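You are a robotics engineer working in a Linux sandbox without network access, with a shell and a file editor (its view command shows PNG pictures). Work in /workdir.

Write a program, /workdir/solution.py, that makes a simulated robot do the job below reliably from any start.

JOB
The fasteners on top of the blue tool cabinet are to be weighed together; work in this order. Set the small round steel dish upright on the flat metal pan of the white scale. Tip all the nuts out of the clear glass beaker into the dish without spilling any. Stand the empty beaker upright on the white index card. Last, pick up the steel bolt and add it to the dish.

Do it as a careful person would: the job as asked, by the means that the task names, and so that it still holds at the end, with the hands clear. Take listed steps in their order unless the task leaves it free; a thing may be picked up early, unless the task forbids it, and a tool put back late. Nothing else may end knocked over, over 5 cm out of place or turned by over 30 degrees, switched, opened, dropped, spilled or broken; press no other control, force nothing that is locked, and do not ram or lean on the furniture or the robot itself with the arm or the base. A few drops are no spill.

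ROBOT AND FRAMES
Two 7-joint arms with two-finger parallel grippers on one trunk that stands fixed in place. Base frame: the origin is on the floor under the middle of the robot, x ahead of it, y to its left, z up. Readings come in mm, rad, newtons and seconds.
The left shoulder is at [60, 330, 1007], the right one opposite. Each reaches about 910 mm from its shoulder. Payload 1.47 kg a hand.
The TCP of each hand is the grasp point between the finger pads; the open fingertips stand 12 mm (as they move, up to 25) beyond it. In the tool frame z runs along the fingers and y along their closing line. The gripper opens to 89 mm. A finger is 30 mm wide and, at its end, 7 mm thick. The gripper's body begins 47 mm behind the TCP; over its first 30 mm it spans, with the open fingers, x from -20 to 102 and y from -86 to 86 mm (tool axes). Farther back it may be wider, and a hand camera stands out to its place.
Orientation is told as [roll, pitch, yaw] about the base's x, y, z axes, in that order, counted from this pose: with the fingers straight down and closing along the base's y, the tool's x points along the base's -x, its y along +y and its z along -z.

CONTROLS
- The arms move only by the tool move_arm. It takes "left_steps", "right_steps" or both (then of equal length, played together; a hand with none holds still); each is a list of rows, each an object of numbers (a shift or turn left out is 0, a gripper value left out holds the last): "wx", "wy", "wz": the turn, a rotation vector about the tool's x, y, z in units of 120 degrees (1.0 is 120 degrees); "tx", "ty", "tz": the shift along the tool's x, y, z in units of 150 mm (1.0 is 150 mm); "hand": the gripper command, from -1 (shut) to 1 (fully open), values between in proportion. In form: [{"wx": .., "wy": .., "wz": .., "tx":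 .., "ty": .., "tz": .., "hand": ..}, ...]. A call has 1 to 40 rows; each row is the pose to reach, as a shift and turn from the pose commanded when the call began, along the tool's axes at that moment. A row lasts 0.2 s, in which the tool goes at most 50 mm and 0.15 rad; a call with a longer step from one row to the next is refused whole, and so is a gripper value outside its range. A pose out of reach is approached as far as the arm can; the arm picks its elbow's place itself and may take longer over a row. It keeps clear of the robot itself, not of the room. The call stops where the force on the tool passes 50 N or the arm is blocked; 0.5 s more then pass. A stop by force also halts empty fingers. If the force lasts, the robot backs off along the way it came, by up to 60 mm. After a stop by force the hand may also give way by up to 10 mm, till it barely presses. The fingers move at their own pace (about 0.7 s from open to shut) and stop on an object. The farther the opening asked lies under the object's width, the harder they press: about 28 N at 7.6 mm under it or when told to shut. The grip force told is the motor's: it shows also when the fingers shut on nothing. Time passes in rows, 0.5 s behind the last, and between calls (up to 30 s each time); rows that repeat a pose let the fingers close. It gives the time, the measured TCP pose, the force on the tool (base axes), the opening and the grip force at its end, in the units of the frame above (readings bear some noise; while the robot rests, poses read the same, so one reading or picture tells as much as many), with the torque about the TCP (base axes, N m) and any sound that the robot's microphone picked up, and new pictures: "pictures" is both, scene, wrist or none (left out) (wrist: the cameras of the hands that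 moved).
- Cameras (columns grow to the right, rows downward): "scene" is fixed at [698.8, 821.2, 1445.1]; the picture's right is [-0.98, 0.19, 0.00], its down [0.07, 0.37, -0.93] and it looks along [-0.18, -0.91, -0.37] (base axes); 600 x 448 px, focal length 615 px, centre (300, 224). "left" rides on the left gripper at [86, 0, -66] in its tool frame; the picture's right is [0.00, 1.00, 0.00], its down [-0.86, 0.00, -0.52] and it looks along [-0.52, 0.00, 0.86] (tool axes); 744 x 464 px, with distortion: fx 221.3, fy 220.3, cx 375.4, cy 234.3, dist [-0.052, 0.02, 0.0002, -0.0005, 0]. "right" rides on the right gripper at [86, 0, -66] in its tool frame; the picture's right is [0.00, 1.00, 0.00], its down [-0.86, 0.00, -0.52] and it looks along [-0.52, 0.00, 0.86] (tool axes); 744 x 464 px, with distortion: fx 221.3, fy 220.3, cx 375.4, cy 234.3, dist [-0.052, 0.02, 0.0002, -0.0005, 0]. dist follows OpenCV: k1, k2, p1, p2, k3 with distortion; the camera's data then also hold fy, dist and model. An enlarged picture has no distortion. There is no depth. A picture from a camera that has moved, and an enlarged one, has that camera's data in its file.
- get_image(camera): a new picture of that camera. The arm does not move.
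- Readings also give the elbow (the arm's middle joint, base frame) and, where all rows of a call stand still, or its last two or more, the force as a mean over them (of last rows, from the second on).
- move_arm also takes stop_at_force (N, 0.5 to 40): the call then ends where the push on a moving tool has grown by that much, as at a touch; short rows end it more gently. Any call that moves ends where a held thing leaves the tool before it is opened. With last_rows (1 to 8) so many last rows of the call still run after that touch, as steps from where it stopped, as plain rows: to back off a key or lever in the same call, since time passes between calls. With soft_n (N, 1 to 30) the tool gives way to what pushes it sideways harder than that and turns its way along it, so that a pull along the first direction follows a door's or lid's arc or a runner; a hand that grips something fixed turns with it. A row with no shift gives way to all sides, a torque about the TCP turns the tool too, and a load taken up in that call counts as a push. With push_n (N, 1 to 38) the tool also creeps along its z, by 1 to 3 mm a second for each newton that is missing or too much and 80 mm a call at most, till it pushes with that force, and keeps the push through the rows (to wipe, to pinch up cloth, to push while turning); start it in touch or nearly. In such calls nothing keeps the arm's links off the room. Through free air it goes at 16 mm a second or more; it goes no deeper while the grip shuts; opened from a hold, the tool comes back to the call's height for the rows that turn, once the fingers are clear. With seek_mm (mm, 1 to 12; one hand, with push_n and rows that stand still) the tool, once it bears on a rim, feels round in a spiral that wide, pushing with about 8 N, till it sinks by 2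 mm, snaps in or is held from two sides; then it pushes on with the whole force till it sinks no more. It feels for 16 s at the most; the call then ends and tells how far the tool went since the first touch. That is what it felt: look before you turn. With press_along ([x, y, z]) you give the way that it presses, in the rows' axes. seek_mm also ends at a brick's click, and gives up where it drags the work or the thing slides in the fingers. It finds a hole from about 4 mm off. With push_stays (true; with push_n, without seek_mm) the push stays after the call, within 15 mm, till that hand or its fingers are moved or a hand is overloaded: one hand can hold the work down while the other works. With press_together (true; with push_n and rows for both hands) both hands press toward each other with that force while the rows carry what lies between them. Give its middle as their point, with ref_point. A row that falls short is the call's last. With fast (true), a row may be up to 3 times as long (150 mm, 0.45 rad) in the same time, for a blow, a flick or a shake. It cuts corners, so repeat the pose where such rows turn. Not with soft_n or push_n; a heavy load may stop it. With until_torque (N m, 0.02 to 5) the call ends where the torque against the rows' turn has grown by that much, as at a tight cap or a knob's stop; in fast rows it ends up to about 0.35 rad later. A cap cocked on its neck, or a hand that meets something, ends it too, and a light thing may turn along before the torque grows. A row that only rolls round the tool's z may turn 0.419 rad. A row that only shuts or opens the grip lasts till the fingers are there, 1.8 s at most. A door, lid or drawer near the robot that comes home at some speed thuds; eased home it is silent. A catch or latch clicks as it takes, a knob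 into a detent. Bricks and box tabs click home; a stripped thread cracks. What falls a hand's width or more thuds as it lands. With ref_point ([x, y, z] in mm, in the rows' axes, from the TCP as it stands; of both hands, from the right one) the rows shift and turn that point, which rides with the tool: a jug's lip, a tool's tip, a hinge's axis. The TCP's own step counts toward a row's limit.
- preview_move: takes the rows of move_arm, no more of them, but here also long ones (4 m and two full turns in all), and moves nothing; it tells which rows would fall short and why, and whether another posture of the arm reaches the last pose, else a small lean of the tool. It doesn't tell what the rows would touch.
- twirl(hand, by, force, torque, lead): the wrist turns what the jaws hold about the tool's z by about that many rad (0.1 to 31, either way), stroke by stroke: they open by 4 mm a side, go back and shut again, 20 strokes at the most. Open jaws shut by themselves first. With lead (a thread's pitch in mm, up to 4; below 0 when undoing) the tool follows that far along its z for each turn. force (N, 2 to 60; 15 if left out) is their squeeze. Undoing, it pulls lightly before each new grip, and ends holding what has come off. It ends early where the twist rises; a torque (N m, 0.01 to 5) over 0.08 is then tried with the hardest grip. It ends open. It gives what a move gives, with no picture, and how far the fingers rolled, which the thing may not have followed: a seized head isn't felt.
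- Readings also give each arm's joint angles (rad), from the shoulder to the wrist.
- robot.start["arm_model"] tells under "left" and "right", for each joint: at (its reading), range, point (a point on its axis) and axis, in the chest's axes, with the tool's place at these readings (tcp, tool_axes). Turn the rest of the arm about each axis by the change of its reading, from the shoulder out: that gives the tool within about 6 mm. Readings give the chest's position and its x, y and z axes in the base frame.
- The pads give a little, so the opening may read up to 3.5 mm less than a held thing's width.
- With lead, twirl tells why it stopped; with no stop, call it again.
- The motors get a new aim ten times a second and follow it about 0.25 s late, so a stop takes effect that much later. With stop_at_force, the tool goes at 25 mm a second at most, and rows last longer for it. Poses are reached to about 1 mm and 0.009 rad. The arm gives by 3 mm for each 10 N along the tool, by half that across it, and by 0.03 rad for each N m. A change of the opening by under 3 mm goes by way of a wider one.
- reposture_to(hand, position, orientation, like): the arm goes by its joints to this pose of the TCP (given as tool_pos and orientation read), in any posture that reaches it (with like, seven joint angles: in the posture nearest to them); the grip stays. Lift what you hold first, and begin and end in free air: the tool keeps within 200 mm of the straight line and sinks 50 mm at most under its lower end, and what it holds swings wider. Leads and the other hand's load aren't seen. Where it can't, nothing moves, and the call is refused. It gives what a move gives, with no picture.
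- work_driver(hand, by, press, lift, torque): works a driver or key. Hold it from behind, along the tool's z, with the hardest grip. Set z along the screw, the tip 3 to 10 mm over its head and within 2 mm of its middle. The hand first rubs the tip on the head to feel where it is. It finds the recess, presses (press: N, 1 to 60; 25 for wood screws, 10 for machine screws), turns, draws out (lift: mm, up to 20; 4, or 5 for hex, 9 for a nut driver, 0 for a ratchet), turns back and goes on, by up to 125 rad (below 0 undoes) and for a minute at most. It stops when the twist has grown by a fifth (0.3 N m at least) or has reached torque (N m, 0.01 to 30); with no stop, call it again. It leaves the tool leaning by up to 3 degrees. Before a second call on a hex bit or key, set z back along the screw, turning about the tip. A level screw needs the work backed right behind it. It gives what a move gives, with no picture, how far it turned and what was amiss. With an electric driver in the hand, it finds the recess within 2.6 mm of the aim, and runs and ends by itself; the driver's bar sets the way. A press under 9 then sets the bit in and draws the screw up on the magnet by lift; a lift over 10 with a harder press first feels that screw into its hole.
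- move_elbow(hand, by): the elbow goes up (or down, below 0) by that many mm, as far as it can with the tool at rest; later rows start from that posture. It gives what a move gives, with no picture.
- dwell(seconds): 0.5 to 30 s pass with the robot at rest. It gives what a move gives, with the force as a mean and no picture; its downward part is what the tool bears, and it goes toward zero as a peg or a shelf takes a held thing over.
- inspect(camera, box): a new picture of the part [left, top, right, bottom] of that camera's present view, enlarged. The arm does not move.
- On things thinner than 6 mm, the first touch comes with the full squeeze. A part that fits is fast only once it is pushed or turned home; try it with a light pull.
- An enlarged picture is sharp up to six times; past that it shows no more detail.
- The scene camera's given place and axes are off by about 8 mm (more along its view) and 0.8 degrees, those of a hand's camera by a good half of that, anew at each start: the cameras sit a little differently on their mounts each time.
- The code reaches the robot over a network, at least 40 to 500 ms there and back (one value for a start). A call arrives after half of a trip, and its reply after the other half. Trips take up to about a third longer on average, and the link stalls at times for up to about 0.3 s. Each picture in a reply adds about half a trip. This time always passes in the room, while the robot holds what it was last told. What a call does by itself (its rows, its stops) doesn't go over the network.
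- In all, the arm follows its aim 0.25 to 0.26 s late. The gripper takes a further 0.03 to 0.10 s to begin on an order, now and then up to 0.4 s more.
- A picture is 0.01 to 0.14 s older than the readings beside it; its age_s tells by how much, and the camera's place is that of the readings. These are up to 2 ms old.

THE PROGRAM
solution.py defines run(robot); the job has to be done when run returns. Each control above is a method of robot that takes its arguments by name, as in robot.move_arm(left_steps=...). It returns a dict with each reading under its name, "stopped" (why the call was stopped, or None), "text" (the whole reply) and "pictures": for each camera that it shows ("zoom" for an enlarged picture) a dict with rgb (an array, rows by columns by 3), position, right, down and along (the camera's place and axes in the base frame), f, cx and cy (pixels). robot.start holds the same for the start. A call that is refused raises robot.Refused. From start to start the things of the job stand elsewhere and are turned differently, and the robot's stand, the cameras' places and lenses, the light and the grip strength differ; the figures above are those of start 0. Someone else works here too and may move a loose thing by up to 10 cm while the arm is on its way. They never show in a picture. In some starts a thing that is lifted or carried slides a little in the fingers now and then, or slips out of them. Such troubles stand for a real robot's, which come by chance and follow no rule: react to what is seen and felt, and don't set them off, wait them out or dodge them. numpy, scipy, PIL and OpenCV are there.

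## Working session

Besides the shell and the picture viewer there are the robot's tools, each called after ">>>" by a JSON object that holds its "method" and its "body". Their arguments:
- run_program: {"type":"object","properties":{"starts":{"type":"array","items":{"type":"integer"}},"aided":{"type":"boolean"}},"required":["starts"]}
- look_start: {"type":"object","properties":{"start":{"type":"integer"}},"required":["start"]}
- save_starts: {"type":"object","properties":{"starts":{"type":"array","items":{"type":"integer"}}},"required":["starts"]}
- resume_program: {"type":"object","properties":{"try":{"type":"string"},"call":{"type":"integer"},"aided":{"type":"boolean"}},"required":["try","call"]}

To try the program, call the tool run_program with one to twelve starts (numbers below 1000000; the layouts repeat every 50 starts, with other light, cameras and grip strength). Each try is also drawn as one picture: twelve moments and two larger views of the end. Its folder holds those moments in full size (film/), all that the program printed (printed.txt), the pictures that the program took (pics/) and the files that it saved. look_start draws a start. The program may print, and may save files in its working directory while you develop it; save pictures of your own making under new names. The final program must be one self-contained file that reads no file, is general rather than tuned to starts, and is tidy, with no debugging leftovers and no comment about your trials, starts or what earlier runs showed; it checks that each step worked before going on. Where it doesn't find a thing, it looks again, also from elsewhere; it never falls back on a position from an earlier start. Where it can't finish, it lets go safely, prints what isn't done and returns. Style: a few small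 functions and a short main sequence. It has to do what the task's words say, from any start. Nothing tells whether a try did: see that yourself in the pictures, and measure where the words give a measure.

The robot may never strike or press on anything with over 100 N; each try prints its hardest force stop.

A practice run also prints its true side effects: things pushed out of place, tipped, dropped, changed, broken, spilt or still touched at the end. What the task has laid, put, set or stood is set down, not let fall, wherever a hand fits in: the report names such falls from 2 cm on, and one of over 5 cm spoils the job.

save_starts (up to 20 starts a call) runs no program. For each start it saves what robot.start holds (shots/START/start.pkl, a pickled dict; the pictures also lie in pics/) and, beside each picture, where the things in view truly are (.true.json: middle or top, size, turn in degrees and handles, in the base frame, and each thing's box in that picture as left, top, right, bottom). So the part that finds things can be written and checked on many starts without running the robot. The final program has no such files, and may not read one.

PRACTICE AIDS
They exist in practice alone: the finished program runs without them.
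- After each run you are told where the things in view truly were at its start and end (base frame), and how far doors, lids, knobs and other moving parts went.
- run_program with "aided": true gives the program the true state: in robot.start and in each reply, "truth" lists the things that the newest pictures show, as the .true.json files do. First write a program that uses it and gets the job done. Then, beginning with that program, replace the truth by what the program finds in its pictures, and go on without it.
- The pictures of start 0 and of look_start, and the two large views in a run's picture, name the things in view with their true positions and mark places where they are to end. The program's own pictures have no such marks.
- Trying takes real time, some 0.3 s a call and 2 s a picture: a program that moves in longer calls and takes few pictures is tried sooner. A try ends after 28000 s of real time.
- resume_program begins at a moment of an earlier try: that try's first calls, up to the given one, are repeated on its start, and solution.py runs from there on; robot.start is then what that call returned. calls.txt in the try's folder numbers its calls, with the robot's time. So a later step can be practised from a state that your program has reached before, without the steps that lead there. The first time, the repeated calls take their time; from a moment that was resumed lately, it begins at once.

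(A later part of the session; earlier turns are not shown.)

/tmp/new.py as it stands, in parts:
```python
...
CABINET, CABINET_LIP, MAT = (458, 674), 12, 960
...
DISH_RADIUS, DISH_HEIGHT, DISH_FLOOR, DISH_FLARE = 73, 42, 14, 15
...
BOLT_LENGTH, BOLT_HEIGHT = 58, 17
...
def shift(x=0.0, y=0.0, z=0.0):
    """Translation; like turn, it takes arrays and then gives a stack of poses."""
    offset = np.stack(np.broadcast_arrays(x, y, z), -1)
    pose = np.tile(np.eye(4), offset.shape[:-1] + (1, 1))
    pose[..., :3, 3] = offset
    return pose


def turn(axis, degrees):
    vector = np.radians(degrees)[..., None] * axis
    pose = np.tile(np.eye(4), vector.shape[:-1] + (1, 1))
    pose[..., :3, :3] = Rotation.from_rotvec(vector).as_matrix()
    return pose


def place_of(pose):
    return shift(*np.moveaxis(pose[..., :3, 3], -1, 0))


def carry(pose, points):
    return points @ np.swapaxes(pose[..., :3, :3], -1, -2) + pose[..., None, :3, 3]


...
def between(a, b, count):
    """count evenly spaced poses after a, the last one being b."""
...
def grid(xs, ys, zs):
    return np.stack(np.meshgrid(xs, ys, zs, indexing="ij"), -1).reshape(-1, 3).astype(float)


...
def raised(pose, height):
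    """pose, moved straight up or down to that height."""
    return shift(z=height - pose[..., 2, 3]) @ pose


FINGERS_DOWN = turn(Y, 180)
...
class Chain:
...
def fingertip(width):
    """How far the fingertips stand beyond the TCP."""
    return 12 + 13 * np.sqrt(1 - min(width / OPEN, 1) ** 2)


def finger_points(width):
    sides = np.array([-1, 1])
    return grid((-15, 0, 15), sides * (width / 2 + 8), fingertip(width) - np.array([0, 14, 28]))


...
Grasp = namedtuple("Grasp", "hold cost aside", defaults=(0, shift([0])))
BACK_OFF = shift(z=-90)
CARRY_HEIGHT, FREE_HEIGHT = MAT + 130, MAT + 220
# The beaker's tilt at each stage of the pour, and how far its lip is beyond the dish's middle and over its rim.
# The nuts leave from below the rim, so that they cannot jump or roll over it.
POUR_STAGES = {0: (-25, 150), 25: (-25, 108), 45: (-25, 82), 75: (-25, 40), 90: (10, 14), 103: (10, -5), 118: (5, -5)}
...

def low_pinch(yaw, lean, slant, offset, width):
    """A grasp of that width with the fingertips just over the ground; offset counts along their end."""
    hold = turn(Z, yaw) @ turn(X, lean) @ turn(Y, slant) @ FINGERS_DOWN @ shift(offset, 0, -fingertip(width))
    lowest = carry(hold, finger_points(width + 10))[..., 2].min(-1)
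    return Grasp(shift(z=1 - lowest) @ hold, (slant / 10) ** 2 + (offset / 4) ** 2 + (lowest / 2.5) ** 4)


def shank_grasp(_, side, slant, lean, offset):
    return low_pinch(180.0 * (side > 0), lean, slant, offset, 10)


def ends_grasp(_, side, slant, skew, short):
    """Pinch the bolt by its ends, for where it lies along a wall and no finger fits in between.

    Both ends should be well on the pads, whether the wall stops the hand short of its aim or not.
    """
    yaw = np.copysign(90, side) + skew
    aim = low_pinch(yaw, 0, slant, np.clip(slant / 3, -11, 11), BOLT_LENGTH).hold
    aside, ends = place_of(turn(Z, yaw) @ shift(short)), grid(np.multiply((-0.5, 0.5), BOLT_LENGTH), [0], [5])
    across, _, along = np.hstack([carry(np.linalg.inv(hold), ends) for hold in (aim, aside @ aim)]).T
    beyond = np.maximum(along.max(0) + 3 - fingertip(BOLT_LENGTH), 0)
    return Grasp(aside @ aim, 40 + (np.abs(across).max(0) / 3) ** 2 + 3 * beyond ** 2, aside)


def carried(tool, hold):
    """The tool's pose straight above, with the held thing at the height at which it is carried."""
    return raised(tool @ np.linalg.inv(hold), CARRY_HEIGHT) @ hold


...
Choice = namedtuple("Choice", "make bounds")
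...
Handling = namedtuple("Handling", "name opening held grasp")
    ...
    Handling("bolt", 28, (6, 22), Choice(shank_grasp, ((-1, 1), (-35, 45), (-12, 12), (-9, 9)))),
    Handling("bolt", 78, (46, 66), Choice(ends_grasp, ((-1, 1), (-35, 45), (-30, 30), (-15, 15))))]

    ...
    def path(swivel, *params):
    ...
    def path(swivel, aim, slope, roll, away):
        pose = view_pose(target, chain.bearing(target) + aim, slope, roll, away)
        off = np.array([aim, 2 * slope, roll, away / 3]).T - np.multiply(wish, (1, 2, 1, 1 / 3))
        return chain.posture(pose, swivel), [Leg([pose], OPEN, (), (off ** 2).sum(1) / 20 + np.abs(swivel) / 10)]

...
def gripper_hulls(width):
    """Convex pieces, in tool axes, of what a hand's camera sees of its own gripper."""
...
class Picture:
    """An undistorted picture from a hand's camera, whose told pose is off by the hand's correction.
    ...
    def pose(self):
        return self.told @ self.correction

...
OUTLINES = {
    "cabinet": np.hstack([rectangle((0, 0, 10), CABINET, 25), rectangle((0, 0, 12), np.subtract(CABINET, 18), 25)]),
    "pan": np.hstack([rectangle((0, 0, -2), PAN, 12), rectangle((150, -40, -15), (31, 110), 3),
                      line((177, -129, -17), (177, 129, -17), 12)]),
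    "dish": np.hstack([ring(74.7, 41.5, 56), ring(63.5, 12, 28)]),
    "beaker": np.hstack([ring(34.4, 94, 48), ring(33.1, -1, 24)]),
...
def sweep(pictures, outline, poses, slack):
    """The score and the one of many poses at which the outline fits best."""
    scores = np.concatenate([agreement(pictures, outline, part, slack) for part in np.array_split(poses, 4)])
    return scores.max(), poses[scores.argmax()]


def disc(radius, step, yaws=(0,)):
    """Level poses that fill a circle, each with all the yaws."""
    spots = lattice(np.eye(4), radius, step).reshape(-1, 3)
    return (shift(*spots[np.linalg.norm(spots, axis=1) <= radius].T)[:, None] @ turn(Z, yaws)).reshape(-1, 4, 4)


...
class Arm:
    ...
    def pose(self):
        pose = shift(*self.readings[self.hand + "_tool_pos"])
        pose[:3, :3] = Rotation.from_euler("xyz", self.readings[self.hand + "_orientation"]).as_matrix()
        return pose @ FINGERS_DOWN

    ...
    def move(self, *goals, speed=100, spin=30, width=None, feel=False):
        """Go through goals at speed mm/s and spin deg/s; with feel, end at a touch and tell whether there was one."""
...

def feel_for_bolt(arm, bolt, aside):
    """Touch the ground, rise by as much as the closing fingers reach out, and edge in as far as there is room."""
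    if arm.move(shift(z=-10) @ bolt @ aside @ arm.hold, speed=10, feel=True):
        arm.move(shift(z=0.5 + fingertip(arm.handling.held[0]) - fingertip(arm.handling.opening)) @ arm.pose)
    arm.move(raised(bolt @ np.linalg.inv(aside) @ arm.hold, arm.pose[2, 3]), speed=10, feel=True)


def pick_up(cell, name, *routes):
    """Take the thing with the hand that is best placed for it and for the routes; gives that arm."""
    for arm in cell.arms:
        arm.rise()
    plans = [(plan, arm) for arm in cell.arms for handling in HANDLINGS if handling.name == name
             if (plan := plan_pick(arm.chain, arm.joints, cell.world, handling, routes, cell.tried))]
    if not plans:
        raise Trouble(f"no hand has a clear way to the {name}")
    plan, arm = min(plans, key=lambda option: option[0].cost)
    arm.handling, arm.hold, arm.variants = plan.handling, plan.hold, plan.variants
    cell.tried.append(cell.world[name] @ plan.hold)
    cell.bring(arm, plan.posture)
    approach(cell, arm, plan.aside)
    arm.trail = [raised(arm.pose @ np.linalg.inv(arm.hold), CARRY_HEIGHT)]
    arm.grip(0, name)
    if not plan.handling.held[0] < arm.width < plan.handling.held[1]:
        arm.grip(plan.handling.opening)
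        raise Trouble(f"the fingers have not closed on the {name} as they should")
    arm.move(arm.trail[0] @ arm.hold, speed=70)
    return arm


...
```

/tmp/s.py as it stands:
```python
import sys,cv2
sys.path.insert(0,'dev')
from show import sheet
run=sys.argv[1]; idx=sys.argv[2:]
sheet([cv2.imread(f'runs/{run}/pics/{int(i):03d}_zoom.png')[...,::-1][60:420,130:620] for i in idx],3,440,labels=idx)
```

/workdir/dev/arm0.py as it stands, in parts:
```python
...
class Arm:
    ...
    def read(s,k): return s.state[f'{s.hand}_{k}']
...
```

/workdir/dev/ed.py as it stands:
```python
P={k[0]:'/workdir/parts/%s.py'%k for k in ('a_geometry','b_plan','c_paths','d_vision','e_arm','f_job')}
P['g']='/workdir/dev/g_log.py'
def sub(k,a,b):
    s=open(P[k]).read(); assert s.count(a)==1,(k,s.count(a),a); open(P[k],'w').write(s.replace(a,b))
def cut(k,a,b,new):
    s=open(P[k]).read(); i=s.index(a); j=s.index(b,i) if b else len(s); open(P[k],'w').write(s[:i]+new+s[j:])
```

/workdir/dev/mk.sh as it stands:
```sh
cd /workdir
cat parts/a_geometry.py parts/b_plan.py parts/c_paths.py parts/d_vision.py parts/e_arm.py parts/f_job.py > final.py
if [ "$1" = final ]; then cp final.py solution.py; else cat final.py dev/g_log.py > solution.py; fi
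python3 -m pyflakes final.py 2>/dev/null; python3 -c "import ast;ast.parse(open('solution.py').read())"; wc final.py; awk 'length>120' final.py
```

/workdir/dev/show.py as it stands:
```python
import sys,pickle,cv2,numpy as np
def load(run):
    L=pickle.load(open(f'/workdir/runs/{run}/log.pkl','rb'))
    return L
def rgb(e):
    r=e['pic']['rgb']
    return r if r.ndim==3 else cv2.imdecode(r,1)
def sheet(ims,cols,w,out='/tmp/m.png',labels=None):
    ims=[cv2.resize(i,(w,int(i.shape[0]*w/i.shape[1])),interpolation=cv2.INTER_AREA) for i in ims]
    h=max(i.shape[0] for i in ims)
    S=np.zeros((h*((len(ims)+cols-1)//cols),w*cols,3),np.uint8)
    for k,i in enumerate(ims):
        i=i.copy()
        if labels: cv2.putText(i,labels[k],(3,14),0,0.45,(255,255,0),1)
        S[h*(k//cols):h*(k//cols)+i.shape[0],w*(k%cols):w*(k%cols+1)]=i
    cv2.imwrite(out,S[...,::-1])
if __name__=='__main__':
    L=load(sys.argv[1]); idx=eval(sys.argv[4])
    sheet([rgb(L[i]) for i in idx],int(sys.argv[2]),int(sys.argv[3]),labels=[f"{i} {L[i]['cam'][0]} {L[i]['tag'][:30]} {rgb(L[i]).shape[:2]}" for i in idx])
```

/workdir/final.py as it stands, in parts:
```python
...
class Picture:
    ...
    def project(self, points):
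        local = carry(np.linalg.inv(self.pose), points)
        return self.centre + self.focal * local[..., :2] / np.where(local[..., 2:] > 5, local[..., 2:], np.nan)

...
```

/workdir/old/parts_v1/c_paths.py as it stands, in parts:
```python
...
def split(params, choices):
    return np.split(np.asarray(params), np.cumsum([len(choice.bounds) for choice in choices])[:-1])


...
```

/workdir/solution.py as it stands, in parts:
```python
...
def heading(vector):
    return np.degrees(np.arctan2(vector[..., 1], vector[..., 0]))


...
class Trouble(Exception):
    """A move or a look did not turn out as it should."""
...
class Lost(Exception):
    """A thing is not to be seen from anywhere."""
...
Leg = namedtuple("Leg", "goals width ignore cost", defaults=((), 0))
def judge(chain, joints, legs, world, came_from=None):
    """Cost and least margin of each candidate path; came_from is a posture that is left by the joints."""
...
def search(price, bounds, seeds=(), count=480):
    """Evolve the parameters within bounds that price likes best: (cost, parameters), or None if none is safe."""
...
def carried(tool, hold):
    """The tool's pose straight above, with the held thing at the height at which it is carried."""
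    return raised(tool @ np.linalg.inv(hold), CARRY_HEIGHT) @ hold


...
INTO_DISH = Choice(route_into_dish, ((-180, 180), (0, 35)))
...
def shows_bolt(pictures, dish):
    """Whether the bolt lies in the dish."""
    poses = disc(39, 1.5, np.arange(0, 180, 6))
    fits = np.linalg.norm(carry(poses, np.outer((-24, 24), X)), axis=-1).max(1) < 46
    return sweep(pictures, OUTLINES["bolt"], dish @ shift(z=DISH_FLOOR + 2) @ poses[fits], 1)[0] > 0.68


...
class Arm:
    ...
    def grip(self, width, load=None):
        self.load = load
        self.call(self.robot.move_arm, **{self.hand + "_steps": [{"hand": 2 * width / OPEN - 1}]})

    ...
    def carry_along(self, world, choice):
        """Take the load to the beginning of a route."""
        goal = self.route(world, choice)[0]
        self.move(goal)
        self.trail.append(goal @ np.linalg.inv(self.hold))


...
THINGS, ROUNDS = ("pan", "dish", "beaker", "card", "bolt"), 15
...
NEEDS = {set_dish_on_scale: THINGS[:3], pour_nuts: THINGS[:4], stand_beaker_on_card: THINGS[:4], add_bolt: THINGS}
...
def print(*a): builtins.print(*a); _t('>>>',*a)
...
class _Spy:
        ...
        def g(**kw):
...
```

>>> {"method": "run_program", "body": {"starts": [16], "aided": true}}

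```text
start 16: the program ran to its end; ended at 195 s after 123 calls; force stops 0; side effects: none; picture: runs/032_start16/film.png
truly, at the start (base frame, mm): steel parts dish middle [820.0, -45.0, 981.0], turned -5.0 degrees; bench scale pan top [682.0, 240.0, 1030.0], turned -90.0 degrees; lab beaker middle [602.0, -62.0, 1007.0], turned 90.0 degrees; card top [614.0, -198.0, 962.0], turned 86.0 degrees; bolt middle [511.0, -111.0, 969.0], turned 2.0 degrees; nut dish top [820.0, -45.0, 974.0], turned -5.0 degrees
truly, at the end (base frame, mm): steel parts dish middle [820.0, -45.0, 981.0], turned -5.0 degrees; bench scale pan top [682.0, 240.0, 1030.0], turned -90.0 degrees; lab beaker middle [602.0, -62.0, 1007.0], turned 90.0 degrees; card top [614.0, -198.0, 962.0], turned 86.0 degrees; bolt middle [513.0, -105.0, 969.0], turned -36.0 degrees; nut dish top [820.0, -45.0, 974.0], turned -5.0 degrees; index card middle [614.0, -198.0, 961.0], turned -90.0 degrees; top tool cabinet drawer middle [569.0, 70.0, 872.0], slid to 0.0 (shut 0.0, open 375.0); second tool cabinet drawer middle [569.0, 70.0, 779.0], slid to 0.0 (shut 0.0, open 375.0); cell tester plug middle [586.0, -395.0, 916.0], turned -90.0 degrees; third tool cabinet drawer middle [569.0, 70.0, 685.0], slid to 0.0 (shut 0.0, open 375.0); cell tester cord middle [656.0, -425.0, 870.0]; tester power switch middle [526.0, -505.0, 910.0], turned to -30.0 degrees (shut -30.0, open 30.0); bench scale middle [714.0, 240.0, 995.0], turned 90.0 degrees; insulating tape middle [298.0, -490.0, 869.0], turned -90.0 degrees
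truly, parts that move: tester power switch turns from -30 (shut) to 30 (open) degrees: -30 at the start, -30 to -30 on the way, -30 at the end; tester mode dial turns from -66 (shut) to 66 (open) degrees: -66 at the start, -66 to -66 on the way, -66 at the end; tester start button slides from 0 (shut) to 4 (open) mm: -0 at the start, -0 to -0 on the way, -0 at the end; scale power key slides from 0 (shut) to 2 (open) mm: -0 at the start, -0 to -0 on the way, -0 at the end; top tool cabinet drawer slides from 0 (shut) to 375 (open) mm: 0 at the start, 0 to 0 on the way, 0 at the end; scale tare key slides from 0 (shut) to 2 (open) mm: -0 at the start, -0 to -0 on the way, -0 at the end; first aid cabinet door turns from 0 (shut) to 105 (open) degrees: 0 at the start, 0 to 0 on the way, 0 at the end; second tool cabinet drawer slides from 0 (shut) to 375 (open) mm: 0 at the start, 0 to 0 on the way, 0 at the end
skew 0 u 7 closed 57.4 [-0.7, -0.8, 3.4] lifted 57.4
skew 0 u 11 closed 6.9 [-0.2, -0.7, 5.4] lifted 6.9
skew 0 u 15 closed 6.7 [-0.7, -1.6, 6.1] lifted 6.7
skew -15 u 5 closed 6.4 [-2.2, -0.8, 6.6] lifted 6.4
skew 15 u 11 closed 0.0 [-0.7, -1.7, 4.5] lifted None
skew -15 u 11 closed 6.2 [-0.9, 0.3, 3.5] lifted 6.2
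skew 0 u 19 closed 6.3 [-0.9, 1.3, 4.9] lifted 6.3
```

```bash
cd /workdir && export OMP_NUM_THREADS=1 && python3 - <<'E'
exec(open('dev/ed.py').read())
cut('c','def ends_grasp','def carried','''def ends_grasp(_, side, slant, skew, short):
    """Pinch the bolt by its ends, for where it lies along a wall and no finger fits in between.

    Both ends should be well on the pads, whether the wall stops the hand short of its aim or not.
    Where the thin end is missed all the same, the fingers close on the head.
    """
    yaw = np.copysign(90, side) + skew
    aim = low_pinch(yaw, 0, slant, slant / 3, WIDE_PINCH).hold
    aside, ends = place_of(turn(Z, yaw) @ shift(short)), grid(np.multiply((-0.5, 0.5), BOLT_LENGTH), [0], [5])
    across, _, along = np.hstack([carry(np.linalg.inv(hold), ends) for hold in (aim, aside @ aim)]).T
    beyond = np.maximum(along.max(0) + 3 - fingertip(WIDE_PINCH), 0)
    return Grasp(aside @ aim, 40 + (np.abs(across).max(0) / 3) ** 2 + 2 * beyond ** 2, aside)


''')
cut('c','def low_pinch','def ends_grasp','''def low_pinch(yaw, lean, slant, offset, width):
    """The fingers, open to width, have their tips just over the ground; offset counts along their end."""
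    hold = turn(Z, yaw) @ turn(X, lean) @ turn(Y, slant) @ FINGERS_DOWN @ shift(offset, 0, -fingertip(width))
    lowest = carry(hold, finger_points(width))[..., 2].min(-1)
    return Grasp(shift(z=1 - lowest) @ hold, (slant / 10) ** 2 + (offset / 4) ** 2 + (lowest / 2.5) ** 4)


def shank_grasp(_, side, slant, lean, offset):
    return low_pinch(180.0 * (side > 0), lean, slant, offset, 20)


''')
sub('c','''CARRY_HEIGHT, FREE_HEIGHT = MAT + 130, MAT + 220
''','''CARRY_HEIGHT, FREE_HEIGHT = MAT + 130, MAT + 220
WIDE_PINCH = BOLT_LENGTH + 20
''')
sub('c','''Handling("bolt", 78, (46, 66), Choice(ends_grasp, ((-1, 1), (-35, 45), (-30, 30), (-15, 15))))]''',
'''Handling("bolt", WIDE_PINCH, (4, 66), Choice(ends_grasp, ((-1, 1), (-35, 45), (-30, 30), (-15, 18))))]''')
cut('f','def feel_for_bolt','def pick_up','''def feel_for_bolt(arm, bolt, aside):
    """Touch the ground, edge in as far as there is room, and draw back by as much as the closing fingers reach out."""
    arm.move(shift(z=-10) @ bolt @ aside @ arm.hold, speed=10, feel=True)
    ground, reach_out = arm.pose[2, 3], max(fingertip(BOLT_LENGTH) - fingertip(arm.handling.opening), 1)
    if aside[:3, 3].any():
        arm.move(shift(z=3) @ arm.pose)
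        arm.move(raised(bolt @ np.linalg.inv(aside) @ arm.hold, ground + 3), speed=10, feel=True)
    arm.move(raised(arm.pose, ground) @ shift(z=-reach_out))


''')
E
sh dev/mk.sh final; cp solution.py /tmp/new.py
cat > dev/v_indish.py <<'E'
import sys,pickle,glob
exec(open('/tmp/new.py').read())
sys.path.insert(0,'dev'); from show import rgb
def score(pics,dish,lim):
    poses = disc(39, 1.5, np.arange(0, 180, 6))
    fits = np.linalg.norm(carry(poses, np.outer((-24, 24), X)), axis=-1).max(1) < lim
    return sweep(pics, OUTLINES["bolt"], dish @ shift(z=DISH_FLOOR + 2) @ poses[fits], 1)[0]
for f in sorted(glob.glob('runs/01[2-6]*/log.pkl')+glob.glob('runs/02*/log.pkl')):
    L=pickle.load(open(f,'rb')); corr={}; dish=None; out=[]
    for e in L:
        for d in e.get('finds',[]):
            corr[e['cam']]=d['corr']
            if d['name']=='dish' and d['ok']: dish=d['pose']
        if e['tag'].startswith('add_bolt') and e['tag'].count('/')<=1 and 'pick' not in e['tag'] and dish is not None:
            p=Picture(dict(e['pic'],rgb=rgb(e)),corr.get(e['cam'],np.eye(4)),[carry(e['tool'],h) for h in gripper_hulls(e['w'])])
            out.append(('before' if e['w']<20 or 50<e['w']<65 else 'after')+' %.2f %.2f'%(score([p],dish,46),score([p],dish,54)))
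    print(f.split('/')[1],out,flush=True)
E
python3 dev/v_indish.py
```

```text
 1208  6907 55998 final.py
012_start69 []
012_start70 ['before 0.91 0.91', 'after 0.93 0.93']
012_start71 []
012_start72 []
013_start69 []
013_start71 []
013_start72 []
013_start73 []
014_start74 ['before 0.70 0.71', 'after 0.90 0.90']
014_start75 ['before 0.91 0.92', 'after 0.95 0.95']
014_start76 []
015_start104 ['before 0.66 0.88', 'after 0.93 0.93']
015_start107 ['before 0.58 0.62', 'after 0.94 0.94']
015_start110 ['before 0.34 0.40', 'after 0.90 0.90']
015_start121 ['before 0.82 0.82', 'after 0.93 0.93']
015_start126 ['before 0.51 0.51', 'after 0.94 0.94']
015_start77 ['before 0.82 0.82', 'after 0.88 0.88']
015_start78 ['before 0.57 0.60', 'after 0.87 0.87']
015_start79 ['before 0.42 0.42', 'after 0.88 0.88']
016_start103 ['before 0.58 0.78', 'after 0.91 0.91']
016_start125 ['before 0.37 0.37', 'after 0.86 0.86']
016_start127 ['before 0.90 0.90', 'after 0.94 0.94']
021_start148 ['before 0.73 0.75', 'after 0.93 0.93']
021_start198 ['before 0.35 0.37', 'after 0.97 0.97']
021_start98 ['before 0.84 0.87', 'after 0.93 0.93']
027_start257 ['before 0.45 0.45', 'after 0.78 0.78']
```

```bash
cd /workdir && export OMP_NUM_THREADS=1 && cat > dev/v_indish2.py <<'E'
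import sys,pickle,glob
exec(open('/tmp/new.py').read())
sys.path.insert(0,'dev'); from show import rgb
def score(pics,dish,lim):
    poses = disc(39, 1.5, np.arange(0, 180, 6))
    fits = np.linalg.norm(carry(poses, np.outer((-24, 24), X)), axis=-1).max(1) < lim
    return sweep(pics, OUTLINES["bolt"], dish @ shift(z=DISH_FLOOR + 2) @ poses[fits], 1)[0]
for f in sorted(glob.glob('runs/01[4-6]*/log.pkl')+glob.glob('runs/02*/log.pkl'))[int(sys.argv[1])::2]:
    L=pickle.load(open(f,'rb')); out=[]
    for i,e in enumerate(L):
        for d in e.get('finds',[]):
            if d['name']=='dish' and d['ok'] and d['n']>=6 and i>20:
                corr={}
                for x in L[:i+12]:
                    for dd in x.get('finds',[]): corr[x['cam']]=dd['corr']
                ps=[Picture(dict(x['pic'],rgb=rgb(x)),corr.get(x['cam'],np.eye(4)),[carry(x['tool'],h) for h in gripper_hulls(x['w'])]) for x in L[i+1-d['n']:i+1]]
                t=e['truth'].get('bolt'); ind=t and np.hypot(*(d['pose'][:2,3]-t['centre'][:2]))<60
                out.append(f"{'IN' if ind else 'out'} %.2f %.2f"%(score(ps,d['pose'],46),score(ps,d['pose'],54)))
    print(f.split('/')[1],out,flush=True)
E
timeout 560 python3 dev/v_indish2.py 0 > /tmp/a.txt & timeout 560 python3 dev/v_indish2.py 1 > /tmp/b.txt; wait; cat /tmp/a.txt /tmp/b.txt
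```

```text
014_start74 ['IN 0.93 0.93']
014_start76 ['out 0.45 0.45', 'out 0.42 0.42', 'out 0.46 0.46', 'out 0.44 0.44', 'out 0.43 0.43', 'out 0.45 0.45', 'out 0.46 0.46', 'out 0.41 0.41', 'out 0.46 0.46', 'out 0.44 0.44', 'out 0.43 0.43', 'out 0.45 0.45', 'out 0.43 0.43']
015_start107 ['IN 0.87 0.87']
015_start121 ['IN 0.73 0.73']
015_start77 ['out 0.47 0.47', 'out 0.48 0.48', 'IN 0.89 0.89']
015_start79 ['out 0.57 0.59', 'IN 0.88 0.88']
016_start125 ['IN 0.75 0.75']
021_start148 ['IN 0.78 0.78']
021_start98 ['IN 0.77 0.77']
014_start75 ['IN 0.88 0.88']
015_start104 ['out 0.44 0.46', 'out 0.46 0.46', 'IN 0.92 0.92']
015_start110 ['IN 0.75 0.75']
015_start126 ['out 0.47 0.47', 'out 0.45 0.45', 'IN 0.82 0.82']
015_start78 ['IN 0.86 0.86']
016_start103 ['IN 0.92 0.92']
016_start127 ['IN 0.88 0.88']
021_start198 ['IN 0.92 0.92']
027_start257 ['out 0.92 0.92']
```

```bash
cd /workdir && export OMP_NUM_THREADS=1 && python3 - <<'E'
exec(open('dev/ed.py').read())
sub('d','axis=-1).max(1) < 46','axis=-1).max(1) < 54')
E
cat > dev/h_drop.py <<'E'

# ---- development only: the bolt is let go beside the scale several times, and has to be taken up again
_add=add_bolt; TRIALS=[4]; ROUNDS=30; _rng=np.random.default_rng()
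def add_bolt(cell):
    w=cell.world; loc=np.linalg.inv(w['pan'])@w['bolt']
    builtins.print('bolt at',loc[:2,3].round(0).tolist(),'yaw %.0f'%(heading(loc[:3,0])%180),'x %.0f'%w['bolt'][0,3],end=' ')
    if TRIALS[0]<=0: return _add(cell)
    arm=pick_up(cell,'bolt',INTO_DISH); arm.carry_along(w,INTO_DISH)
    builtins.print('HELD',arm.hand,arm.handling.opening,'slant %.0f'%np.degrees(np.arccos(-arm.hold[2,2])),'width',arm.width)
    for k in range(12):
        spot=raised(w['pan']@shift(_rng.uniform(-70,110),-135-_rng.uniform(7,24))@turn(Z,_rng.uniform(-15,15)),MAT)
        def legs(flip,height,tip,roll):
            final=spot@shift(z=height)@turn(Y,-tip)@turn(X,roll)@turn(Z,180.*(flip>0))@arm.hold
            return [Leg([carried(final,arm.hold),final],arm.width+8,['bolt'],height/2+(tip/8)**2+(roll/20)**2)]
        r=search(lambda *p: judge(arm.chain,np.repeat(arm.joints,len(p[0]),0),legs(*p),w),((-1,1),(8,80),(0,30),(-40,50)))
        if r: break
    else: raise Lost('no drop')
    a,b=(g[0] for g in legs(*r[1][:,None])[0].goals)
    arm.move(a); arm.move(b,speed=25,feel=True); arm.grip(arm.width+8); arm.move(a); TRIALS[0]-=1
    raise Trouble('let go from %.0f'%r[1][1])
NEEDS[add_bolt]=THINGS
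_pk=pick_up
def pick_up(cell,name,*routes):
    try: return _pk(cell,name,*routes)
    finally:
        if name=='bolt' and TRIALS[0]<=0: builtins.print('last',[(a.hand,a.handling.opening,a.width) for a in cell.arms if a.load])
E
sh dev/mk.sh && cat dev/h_drop.py >> solution.py
```

```text
 1208  6907 55998 final.py
```

>>> {"method": "run_program", "body": {"starts": [33,28,2,48], "aided": true}}

```text
start 33: the program ran to its end; ended at 1639 s after 641 calls; force stops 0; side effects: none; picture: runs/033_start33/film.png
truly, at the start (base frame, mm): steel parts dish middle [747.0, -198.0, 981.0], turned 97.0 degrees; bench scale pan top [688.0, 190.0, 1030.0], turned -90.0 degrees; lab beaker middle [608.0, -112.0, 1007.0], turned 90.0 degrees; card top [564.0, -235.0, 962.0], turned 8.0 degrees; bolt middle [729.0, -7.0, 969.0], turned 66.0 degrees; nut dish top [747.0, -198.0, 974.0], turned 97.0 degrees
truly, at the end (base frame, mm): steel parts dish middle [687.0, 189.0, 1051.0], turned 133.0 degrees; bench scale pan top [688.0, 190.0, 1030.0], turned -90.0 degrees; lab beaker middle [563.0, -237.0, 1010.0], turned 72.0 degrees; nut middle [678.0, 160.0, 1053.0], turned 40.0 degrees; nut middle [691.0, 152.0, 1052.0], turned -4.0 degrees; nut middle [686.0, 138.0, 1048.0], turned -14.0 degrees; nut middle [695.0, 179.0, 1052.0], turned -43.0 degrees; card top [564.0, -235.0, 962.0], turned 8.0 degrees; bolt middle [751.0, 37.0, 969.0], turned 8.0 degrees; nut dish top [687.0, 189.0, 1044.0], turned 133.0 degrees; insulating tape middle [298.0, -540.0, 869.0], turned -90.0 degrees; tester power switch middle [526.0, -555.0, 910.0], turned to -30.0 degrees (shut -30.0, open 30.0); marker pen middle [268.0, -750.0, 869.0], turned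 -82.0 degrees; tester mode dial middle [527.0, -647.0, 910.0], turned to -66.0 degrees (shut -66.0, open 66.0); cell tester plug middle [586.0, -445.0, 916.0], turned -90.0 degrees
truly, parts that move: tester power switch turns from -30 (shut) to 30 (open) degrees: -30 at the start, -30 to -30 on the way, -30 at the end; tester mode dial turns from -66 (shut) to 66 (open) degrees: -66 at the start, -66 to -66 on the way, -66 at the end; scale power key slides from 0 (shut) to 2 (open) mm: -0 at the start, -0 to -0 on the way, -0 at the end; scale tare key slides from 0 (shut) to 2 (open) mm: -0 at the start, -0 to -0 on the way, -0 at the end; top tool cabinet drawer slides from 0 (shut) to 375 (open) mm: 0 at the start, 0 to 0 on the way, 0 at the end; first aid cabinet door turns from 0 (shut) to 105 (open) degrees: 0 at the start, 0 to 0 on the way, 0 at the end; second tool cabinet drawer slides from 0 (shut) to 375 (open) mm: 0 at the start, 0 to 0 on the way, 0 at the end; third tool cabinet drawer slides from 0 (shut) to 375 (open) mm: 0 at the start, 0 to 0 on the way, 0 at the end
 39 x 704 HELD right 28 slant 31 width 19.2
Looking again: let go from 8
bolt at [65.0, -154.0] yaw 9 x 752 Looking again: no hand has a clear way to the bolt
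bolt at [64.0, -155.0] yaw 9 x 751 Looking again: no hand has a clear way to the bolt
bolt at [65.0, -154.0] yaw 9 x 752 Looking again: no hand has a clear way to the bolt
bolt at [65.0, -154.0] yaw 7 x 752 Looking again: no hand has a clear way to the bolt
bolt at [66.0, -154.0] yaw 9 x 752 Looking again: no hand has a clear way to the bolt
bolt at [65.0, -154.0] yaw 9 x 752 Looking again: no hand has a clear way to the bolt
bolt at [65.0, -154.0] yaw 9 x 752 Looking again: no hand has a clear way to the bolt
bolt at [65.0, -154.0] yaw 7 x 752 Looking again: no hand has a clear way to the bolt
bolt at [65.0, -154.0] yaw 9 x 752 Looking again: no hand has a clear way to the bolt
bolt at [65.0, -154.0] yaw 8 x 752 Looking again: no hand has a clear way to the bolt
bolt at [63.0, -155.0] yaw 9 x 750 Looking again: no hand has a clear way to the bolt
bolt at [65.0, -154.0] yaw 7 x 752 Looking again: no hand has a clear way to the bolt
bolt at [65.0, -154.0] yaw 9 x 752 Looking again: no hand has a clear way to the bolt
bolt at [65.0, -154.0] yaw 8 x 752 Looking again: no hand has a clear way to the bolt
bolt at [66.0, -154.0] yaw 9 x 753 Looking again: no hand has a clear way to the bolt
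bolt at [65.0, -154.0] yaw 9 x 752 Looking again: no hand has a clear way to the bolt
bolt at [65.0, -154.0] yaw 9 x 752 Looking again: no hand has a clear way to the bolt
bolt at [65.0, -154.0] yaw 7 x 752 Looking again: no hand has a clear way to the bolt
bolt at [64.0, -155.0] yaw 9 x 750 Looking again: no hand has a clear way to the bolt
bolt at [65.0, -154.0] yaw 9 x 752 Looking again: no hand has a clear way to the bolt
bolt at [64.0, -154.0] yaw 9 x 751 Looking again: no hand has a clear way to the bolt
bolt at [66.0, -154.0] yaw 9 x 753 Looking again: no hand has a clear way to the bolt
bolt at [65.0, -154.0] yaw 9 x 752 Looking again: no hand has a clear way to the bolt
bolt at [66.0, -154.0] yaw 9 x 752 Looking again: no hand has a clear way to the bolt
bolt at [65.0, -154.0] yaw 8 x 752 Looking again: no hand has a clear way to the bolt
bolt at [65.0, -154.0] yaw 9 x 752 Looking again: no hand has a clear way to the bolt
bolt at [65.0, -154.0] yaw 9 x 752 Looking again: no hand has a clear way to the bolt
bolt at [66.0, -154.0] yaw 9 x 753 Looking again: no hand has a clear way to the bolt
Not done: add bolt

start 28: the program ran to its end; ended at 460 s after 179 calls; force stops 0; side effects: none; picture: runs/033_start28/film.png
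truly, at the start (base frame, mm): steel parts dish middle [776.0, -198.0, 981.0], turned 145.0 degrees; bench scale pan top [668.0, 190.0, 1030.0], turned -90.0 degrees; lab beaker middle [588.0, -112.0, 1007.0], turned 90.0 degrees; card top [552.0, -236.0, 962.0], turned -44.0 degrees; bolt middle [496.0, 13.0, 969.0], turned -177.0 degrees; nut dish top [776.0, -198.0, 974.0], turned 145.0 degrees; index card middle [552.0, -236.0, 961.0], turned 140.0 degrees
truly, at the end (base frame, mm): steel parts dish middle [666.0, 187.0, 1051.0], turned -169.0 degrees; bench scale pan top [668.0, 190.0, 1030.0], turned -90.0 degrees; lab beaker middle [549.0, -235.0, 1010.0], turned 43.0 degrees; nut middle [685.0, 149.0, 1052.0], turned 123.0 degrees; nut middle [667.0, 177.0, 1048.0], turned -5.0 degrees; nut middle [667.0, 139.0, 1048.0], turned -24.0 degrees; nut middle [664.0, 144.0, 1056.0], turned 120.0 degrees; card top [552.0, -236.0, 962.0], turned -44.0 degrees; bolt middle [606.0, 48.0, 967.0], turned 163.0 degrees; nut dish top [666.0, 187.0, 1044.0], turned -169.0 degrees; insulating tape middle [298.0, -540.0, 869.0], turned -90.0 degrees; tester power switch middle [526.0, -555.0, 910.0], turned to -30.0 degrees (shut -30.0, open 30.0); marker pen middle [268.0, -750.0, 869.0], turned -82.0 degrees; tester mode dial middle [526.0, -647.0, 910.0], turned to -66.0 degrees (shut -66.0, open 66.0); cell tester plug middle [586.0, -445.0, 916.0], turned -90.0 degrees
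truly, parts that move: tester power switch turns from -30 (shut) to 30 (open) degrees: -30 at the start, -30 to -30 on the way, -30 at the end; tester mode dial turns from -66 (shut) to 66 (open) degrees: -66 at the start, -66 to -66 on the way, -66 at the end; scale power key slides from 0 (shut) to 2 (open) mm: -0 at the start, -0 to -0 on the way, -0 at the end; scale tare key slides from 0 (shut) to 2 (open) mm: -0 at the start, -0 to -0 on the way, -0 at the end; top tool cabinet drawer slides from 0 (shut) to 375 (open) mm: 0 at the start, 0 to 0 on the way, 0 at the end; first aid cabinet door turns from 0 (shut) to 105 (open) degrees: 0 at the start, 0 to 0 on the way, 0 at the end; second tool cabinet drawer slides from 0 (shut) to 375 (open) mm: 0 at the start, 0 to 0 on the way, 0 at the end; third tool cabinet drawer slides from 0 (shut) to 375 (open) mm: 0 at the start, 0 to 0 on the way, 0 at the end
bolt at [-170.0, -178.0] yaw 4 x 497 Looking again: the bolt is no longer where it was
bolt at [-111.0, -169.0] yaw 4 x 555 HELD left 28 slant 45 width 9.8
Looking again: let go from 16
Giving up: the bolt was not found
Not done: add bolt

start 2: the program ran to its end; ended at 1636 s after 626 calls; force stops 0; side effects: none; picture: runs/033_start2/film.png
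truly, at the start (base frame, mm): steel parts dish middle [665.0, -70.0, 981.0], turned 90.0 degrees; bench scale pan top [565.0, 190.0, 1030.0], turned -90.0 degrees; lab beaker middle [485.0, -112.0, 1007.0], turned 90.0 degrees; card top [704.0, -219.0, 962.0], turned -167.0 degrees; bolt middle [500.0, -18.0, 969.0], turned -130.0 degrees; nut dish top [665.0, -70.0, 974.0], turned 90.0 degrees; bench scale middle [597.0, 190.0, 995.0], turned 90.0 degrees
truly, at the end (base frame, mm): steel parts dish middle [553.0, 183.0, 1051.0], turned 88.0 degrees; bench scale pan top [565.0, 190.0, 1030.0], turned -90.0 degrees; lab beaker middle [704.0, -220.0, 1010.0], turned 70.0 degrees; nut middle [524.0, 180.0, 1052.0], turned -57.0 degrees; nut middle [529.0, 215.0, 1051.0], turned -140.0 degrees; nut middle [508.0, 188.0, 1048.0], turned 77.0 degrees; nut middle [529.0, 197.0, 1048.0], turned -144.0 degrees; card top [704.0, -219.0, 962.0], turned -167.0 degrees; bolt middle [765.0, 57.0, 966.0], turned -109.0 degrees; nut dish top [553.0, 183.0, 1044.0], turned 88.0 degrees; insulating tape middle [298.0, -540.0, 869.0], turned -90.0 degrees; tester power switch middle [526.0, -555.0, 910.0], turned to -30.0 degrees (shut -30.0, open 30.0); marker pen middle [268.0, -750.0, 869.0], turned -82.0 degrees; tester mode dial middle [526.0, -647.0, 910.0], turned to -66.0 degrees (shut -66.0, open 66.0); cell tester plug middle [586.0, -445.0, 916.0], turned -90.0 degrees
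truly, parts that move: tester power switch turns from -30 (shut) to 30 (open) degrees: -30 at the start, -30 to -30 on the way, -30 at the end; tester mode dial turns from -66 (shut) to 66 (open) degrees: -66 at the start, -66 to -66 on the way, -66 at the end; scale power key slides from 0 (shut) to 2 (open) mm: -0 at the start, -0 to -0 on the way, -0 at the end; scale tare key slides from 0 (shut) to 2 (open) mm: -0 at the start, -0 to -0 on the way, -0 at the end; top tool cabinet drawer slides from 0 (shut) to 375 (open) mm: 0 at the start, 0 to 0 on the way, 0 at the end; first aid cabinet door turns from 0 (shut) to 105 (open) degrees: 0 at the start, 0 to 0 on the way, 0 at the end; second tool cabinet drawer slides from 0 (shut) to 375 (open) mm: 0 at the start, 0 to 0 on the way, 0 at the end; third tool cabinet drawer slides from 0 (shut) to 375 (open) mm: 0 at the start, 0 to 0 on the way, 0 at the end
: let go from 80
bolt at [197.0, -133.0] yaw 64 x 760 Looking again: no hand has a clear way to the bolt
bolt at [197.0, -133.0] yaw 64 x 760 Looking again: no hand has a clear way to the bolt
bolt at [197.0, -133.0] yaw 64 x 760 Looking again: no hand has a clear way to the bolt
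bolt at [197.0, -133.0] yaw 64 x 760 Looking again: no hand has a clear way to the bolt
bolt at [197.0, -133.0] yaw 64 x 760 Looking again: no hand has a clear way to the bolt
bolt at [197.0, -133.0] yaw 64 x 760 Looking again: no hand has a clear way to the bolt
bolt at [197.0, -132.0] yaw 64 x 760 Looking again: no hand has a clear way to the bolt
bolt at [197.0, -132.0] yaw 64 x 760 Looking again: no hand has a clear way to the bolt
bolt at [197.0, -132.0] yaw 64 x 760 Looking again: no hand has a clear way to the bolt
bolt at [197.0, -132.0] yaw 64 x 760 Looking again: no hand has a clear way to the bolt
bolt at [197.0, -132.0] yaw 64 x 760 Looking again: no hand has a clear way to the bolt
bolt at [197.0, -132.0] yaw 64 x 760 Looking again: no hand has a clear way to the bolt
bolt at [197.0, -132.0] yaw 64 x 760 Looking again: no hand has a clear way to the bolt
bolt at [197.0, -133.0] yaw 64 x 760 Looking again: no hand has a clear way to the bolt
bolt at [197.0, -133.0] yaw 64 x 760 Looking again: no hand has a clear way to the bolt
bolt at [197.0, -133.0] yaw 64 x 760 Looking again: no hand has a clear way to the bolt
bolt at [197.0, -133.0] yaw 64 x 760 Looking again: no hand has a clear way to the bolt
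bolt at [197.0, -133.0] yaw 64 x 760 Looking again: no hand has a clear way to the bolt
bolt at [197.0, -133.0] yaw 64 x 760 Looking again: no hand has a clear way to the bolt
bolt at [197.0, -133.0] yaw 64 x 760 Looking again: no hand has a clear way to the bolt
bolt at [197.0, -133.0] yaw 64 x 760 Looking again: no hand has a clear way to the bolt
bolt at [197.0, -132.0] yaw 64 x 760 Looking again: no hand has a clear way to the bolt
bolt at [197.0, -132.0] yaw 65 x 760 Looking again: no hand has a clear way to the bolt
bolt at [197.0, -132.0] yaw 65 x 760 Looking again: no hand has a clear way to the bolt
bolt at [197.0, -132.0] yaw 64 x 760 Looking again: no hand has a clear way to the bolt
bolt at [197.0, -132.0] yaw 64 x 760 Looking again: no hand has a clear way to the bolt
bolt at [197.0, -132.0] yaw 64 x 760 Looking again: no hand has a clear way to the bolt
bolt at [197.0, -132.0] yaw 64 x 760 Looking again: no hand has a clear way to the bolt
Not done: add bolt

start 48: the program ran to its end; ended at 471 s after 193 calls; force stops 0; side effects: none; picture: runs/033_start48/film.png
truly, at the start (base frame, mm): steel parts dish middle [779.0, -241.0, 981.0], turned 104.0 degrees; bench scale pan top [710.0, 140.0, 1030.0], turned -90.0 degrees; lab beaker middle [630.0, -162.0, 1007.0], turned 90.0 degrees; card top [499.0, -218.0, 962.0], turned 100.0 degrees; bolt middle [455.0, 71.0, 969.0], turned 94.0 degrees; nut dish top [779.0, -241.0, 974.0], turned 104.0 degrees; index card middle [499.0, -218.0, 961.0], turned -76.0 degrees
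truly, at the end (base frame, mm): steel parts dish middle [702.0, 134.0, 1051.0], turned 136.0 degrees; bench scale pan top [710.0, 140.0, 1030.0], turned -90.0 degrees; lab beaker middle [498.0, -219.0, 1010.0], turned 88.0 degrees; nut middle [709.0, 89.0, 1052.0], turned 8.0 degrees; nut middle [675.0, 91.0, 1048.0], turned -7.0 degrees; nut middle [692.0, 83.0, 1048.0], turned -16.0 degrees; nut middle [693.0, 104.0, 1048.0], turned -17.0 degrees; card top [499.0, -218.0, 962.0], turned 100.0 degrees; bolt middle [712.0, 2.0, 969.0], turned 176.0 degrees; nut dish top [702.0, 134.0, 1044.0], turned 136.0 degrees; insulating tape middle [298.0, -590.0, 869.0], turned -90.0 degrees; tester power switch middle [526.0, -605.0, 910.0], turned to -30.0 degrees (shut -30.0, open 30.0); cell tester plug middle [586.0, -495.0, 916.0], turned -90.0 degrees; tester mode dial middle [526.0, -697.0, 910.0], turned to -66.0 degrees (shut -66.0, open 66.0); marker pen middle [268.0, -800.0, 869.0], turned -82.0 degrees
truly, parts that move: tester power switch turns from -30 (shut) to 30 (open) degrees: -30 at the start, -30 to -30 on the way, -30 at the end; tester mode dial turns from -66 (shut) to 66 (open) degrees: -66 at the start, -66 to -66 on the way, -66 at the end; scale power key slides from 0 (shut) to 2 (open) mm: -0 at the start, -0 to -0 on the way, -0 at the end; top tool cabinet drawer slides from 0 (shut) to 375 (open) mm: 0 at the start, 0 to 0 on the way, 0 at the end; scale tare key slides from 0 (shut) to 2 (open) mm: -0 at the start, -0 to -0 on the way, -0 at the end; first aid cabinet door turns from 0 (shut) to 105 (open) degrees: 0 at the start, 0 to 0 on the way, 0 at the end; second tool cabinet drawer slides from 0 (shut) to 375 (open) mm: 0 at the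 start, 0 to 0 on the way, 0 at the end; third tool cabinet drawer slides from 0 (shut) to 375 (open) mm: 0 at the start, 0 to 0 on the way, 0 at the end
bolt at [-253.0, -68.0] yaw 92 x 455 HELD left 78 slant 6 width 57.8
Looking again: let go from 11
bolt at [-47.0, -160.0] yaw 4 x 662 HELD right 78 slant 45 width 57.7
Looking again: let go from 68
Giving up: the bolt was not found
Not done: add bolt
```

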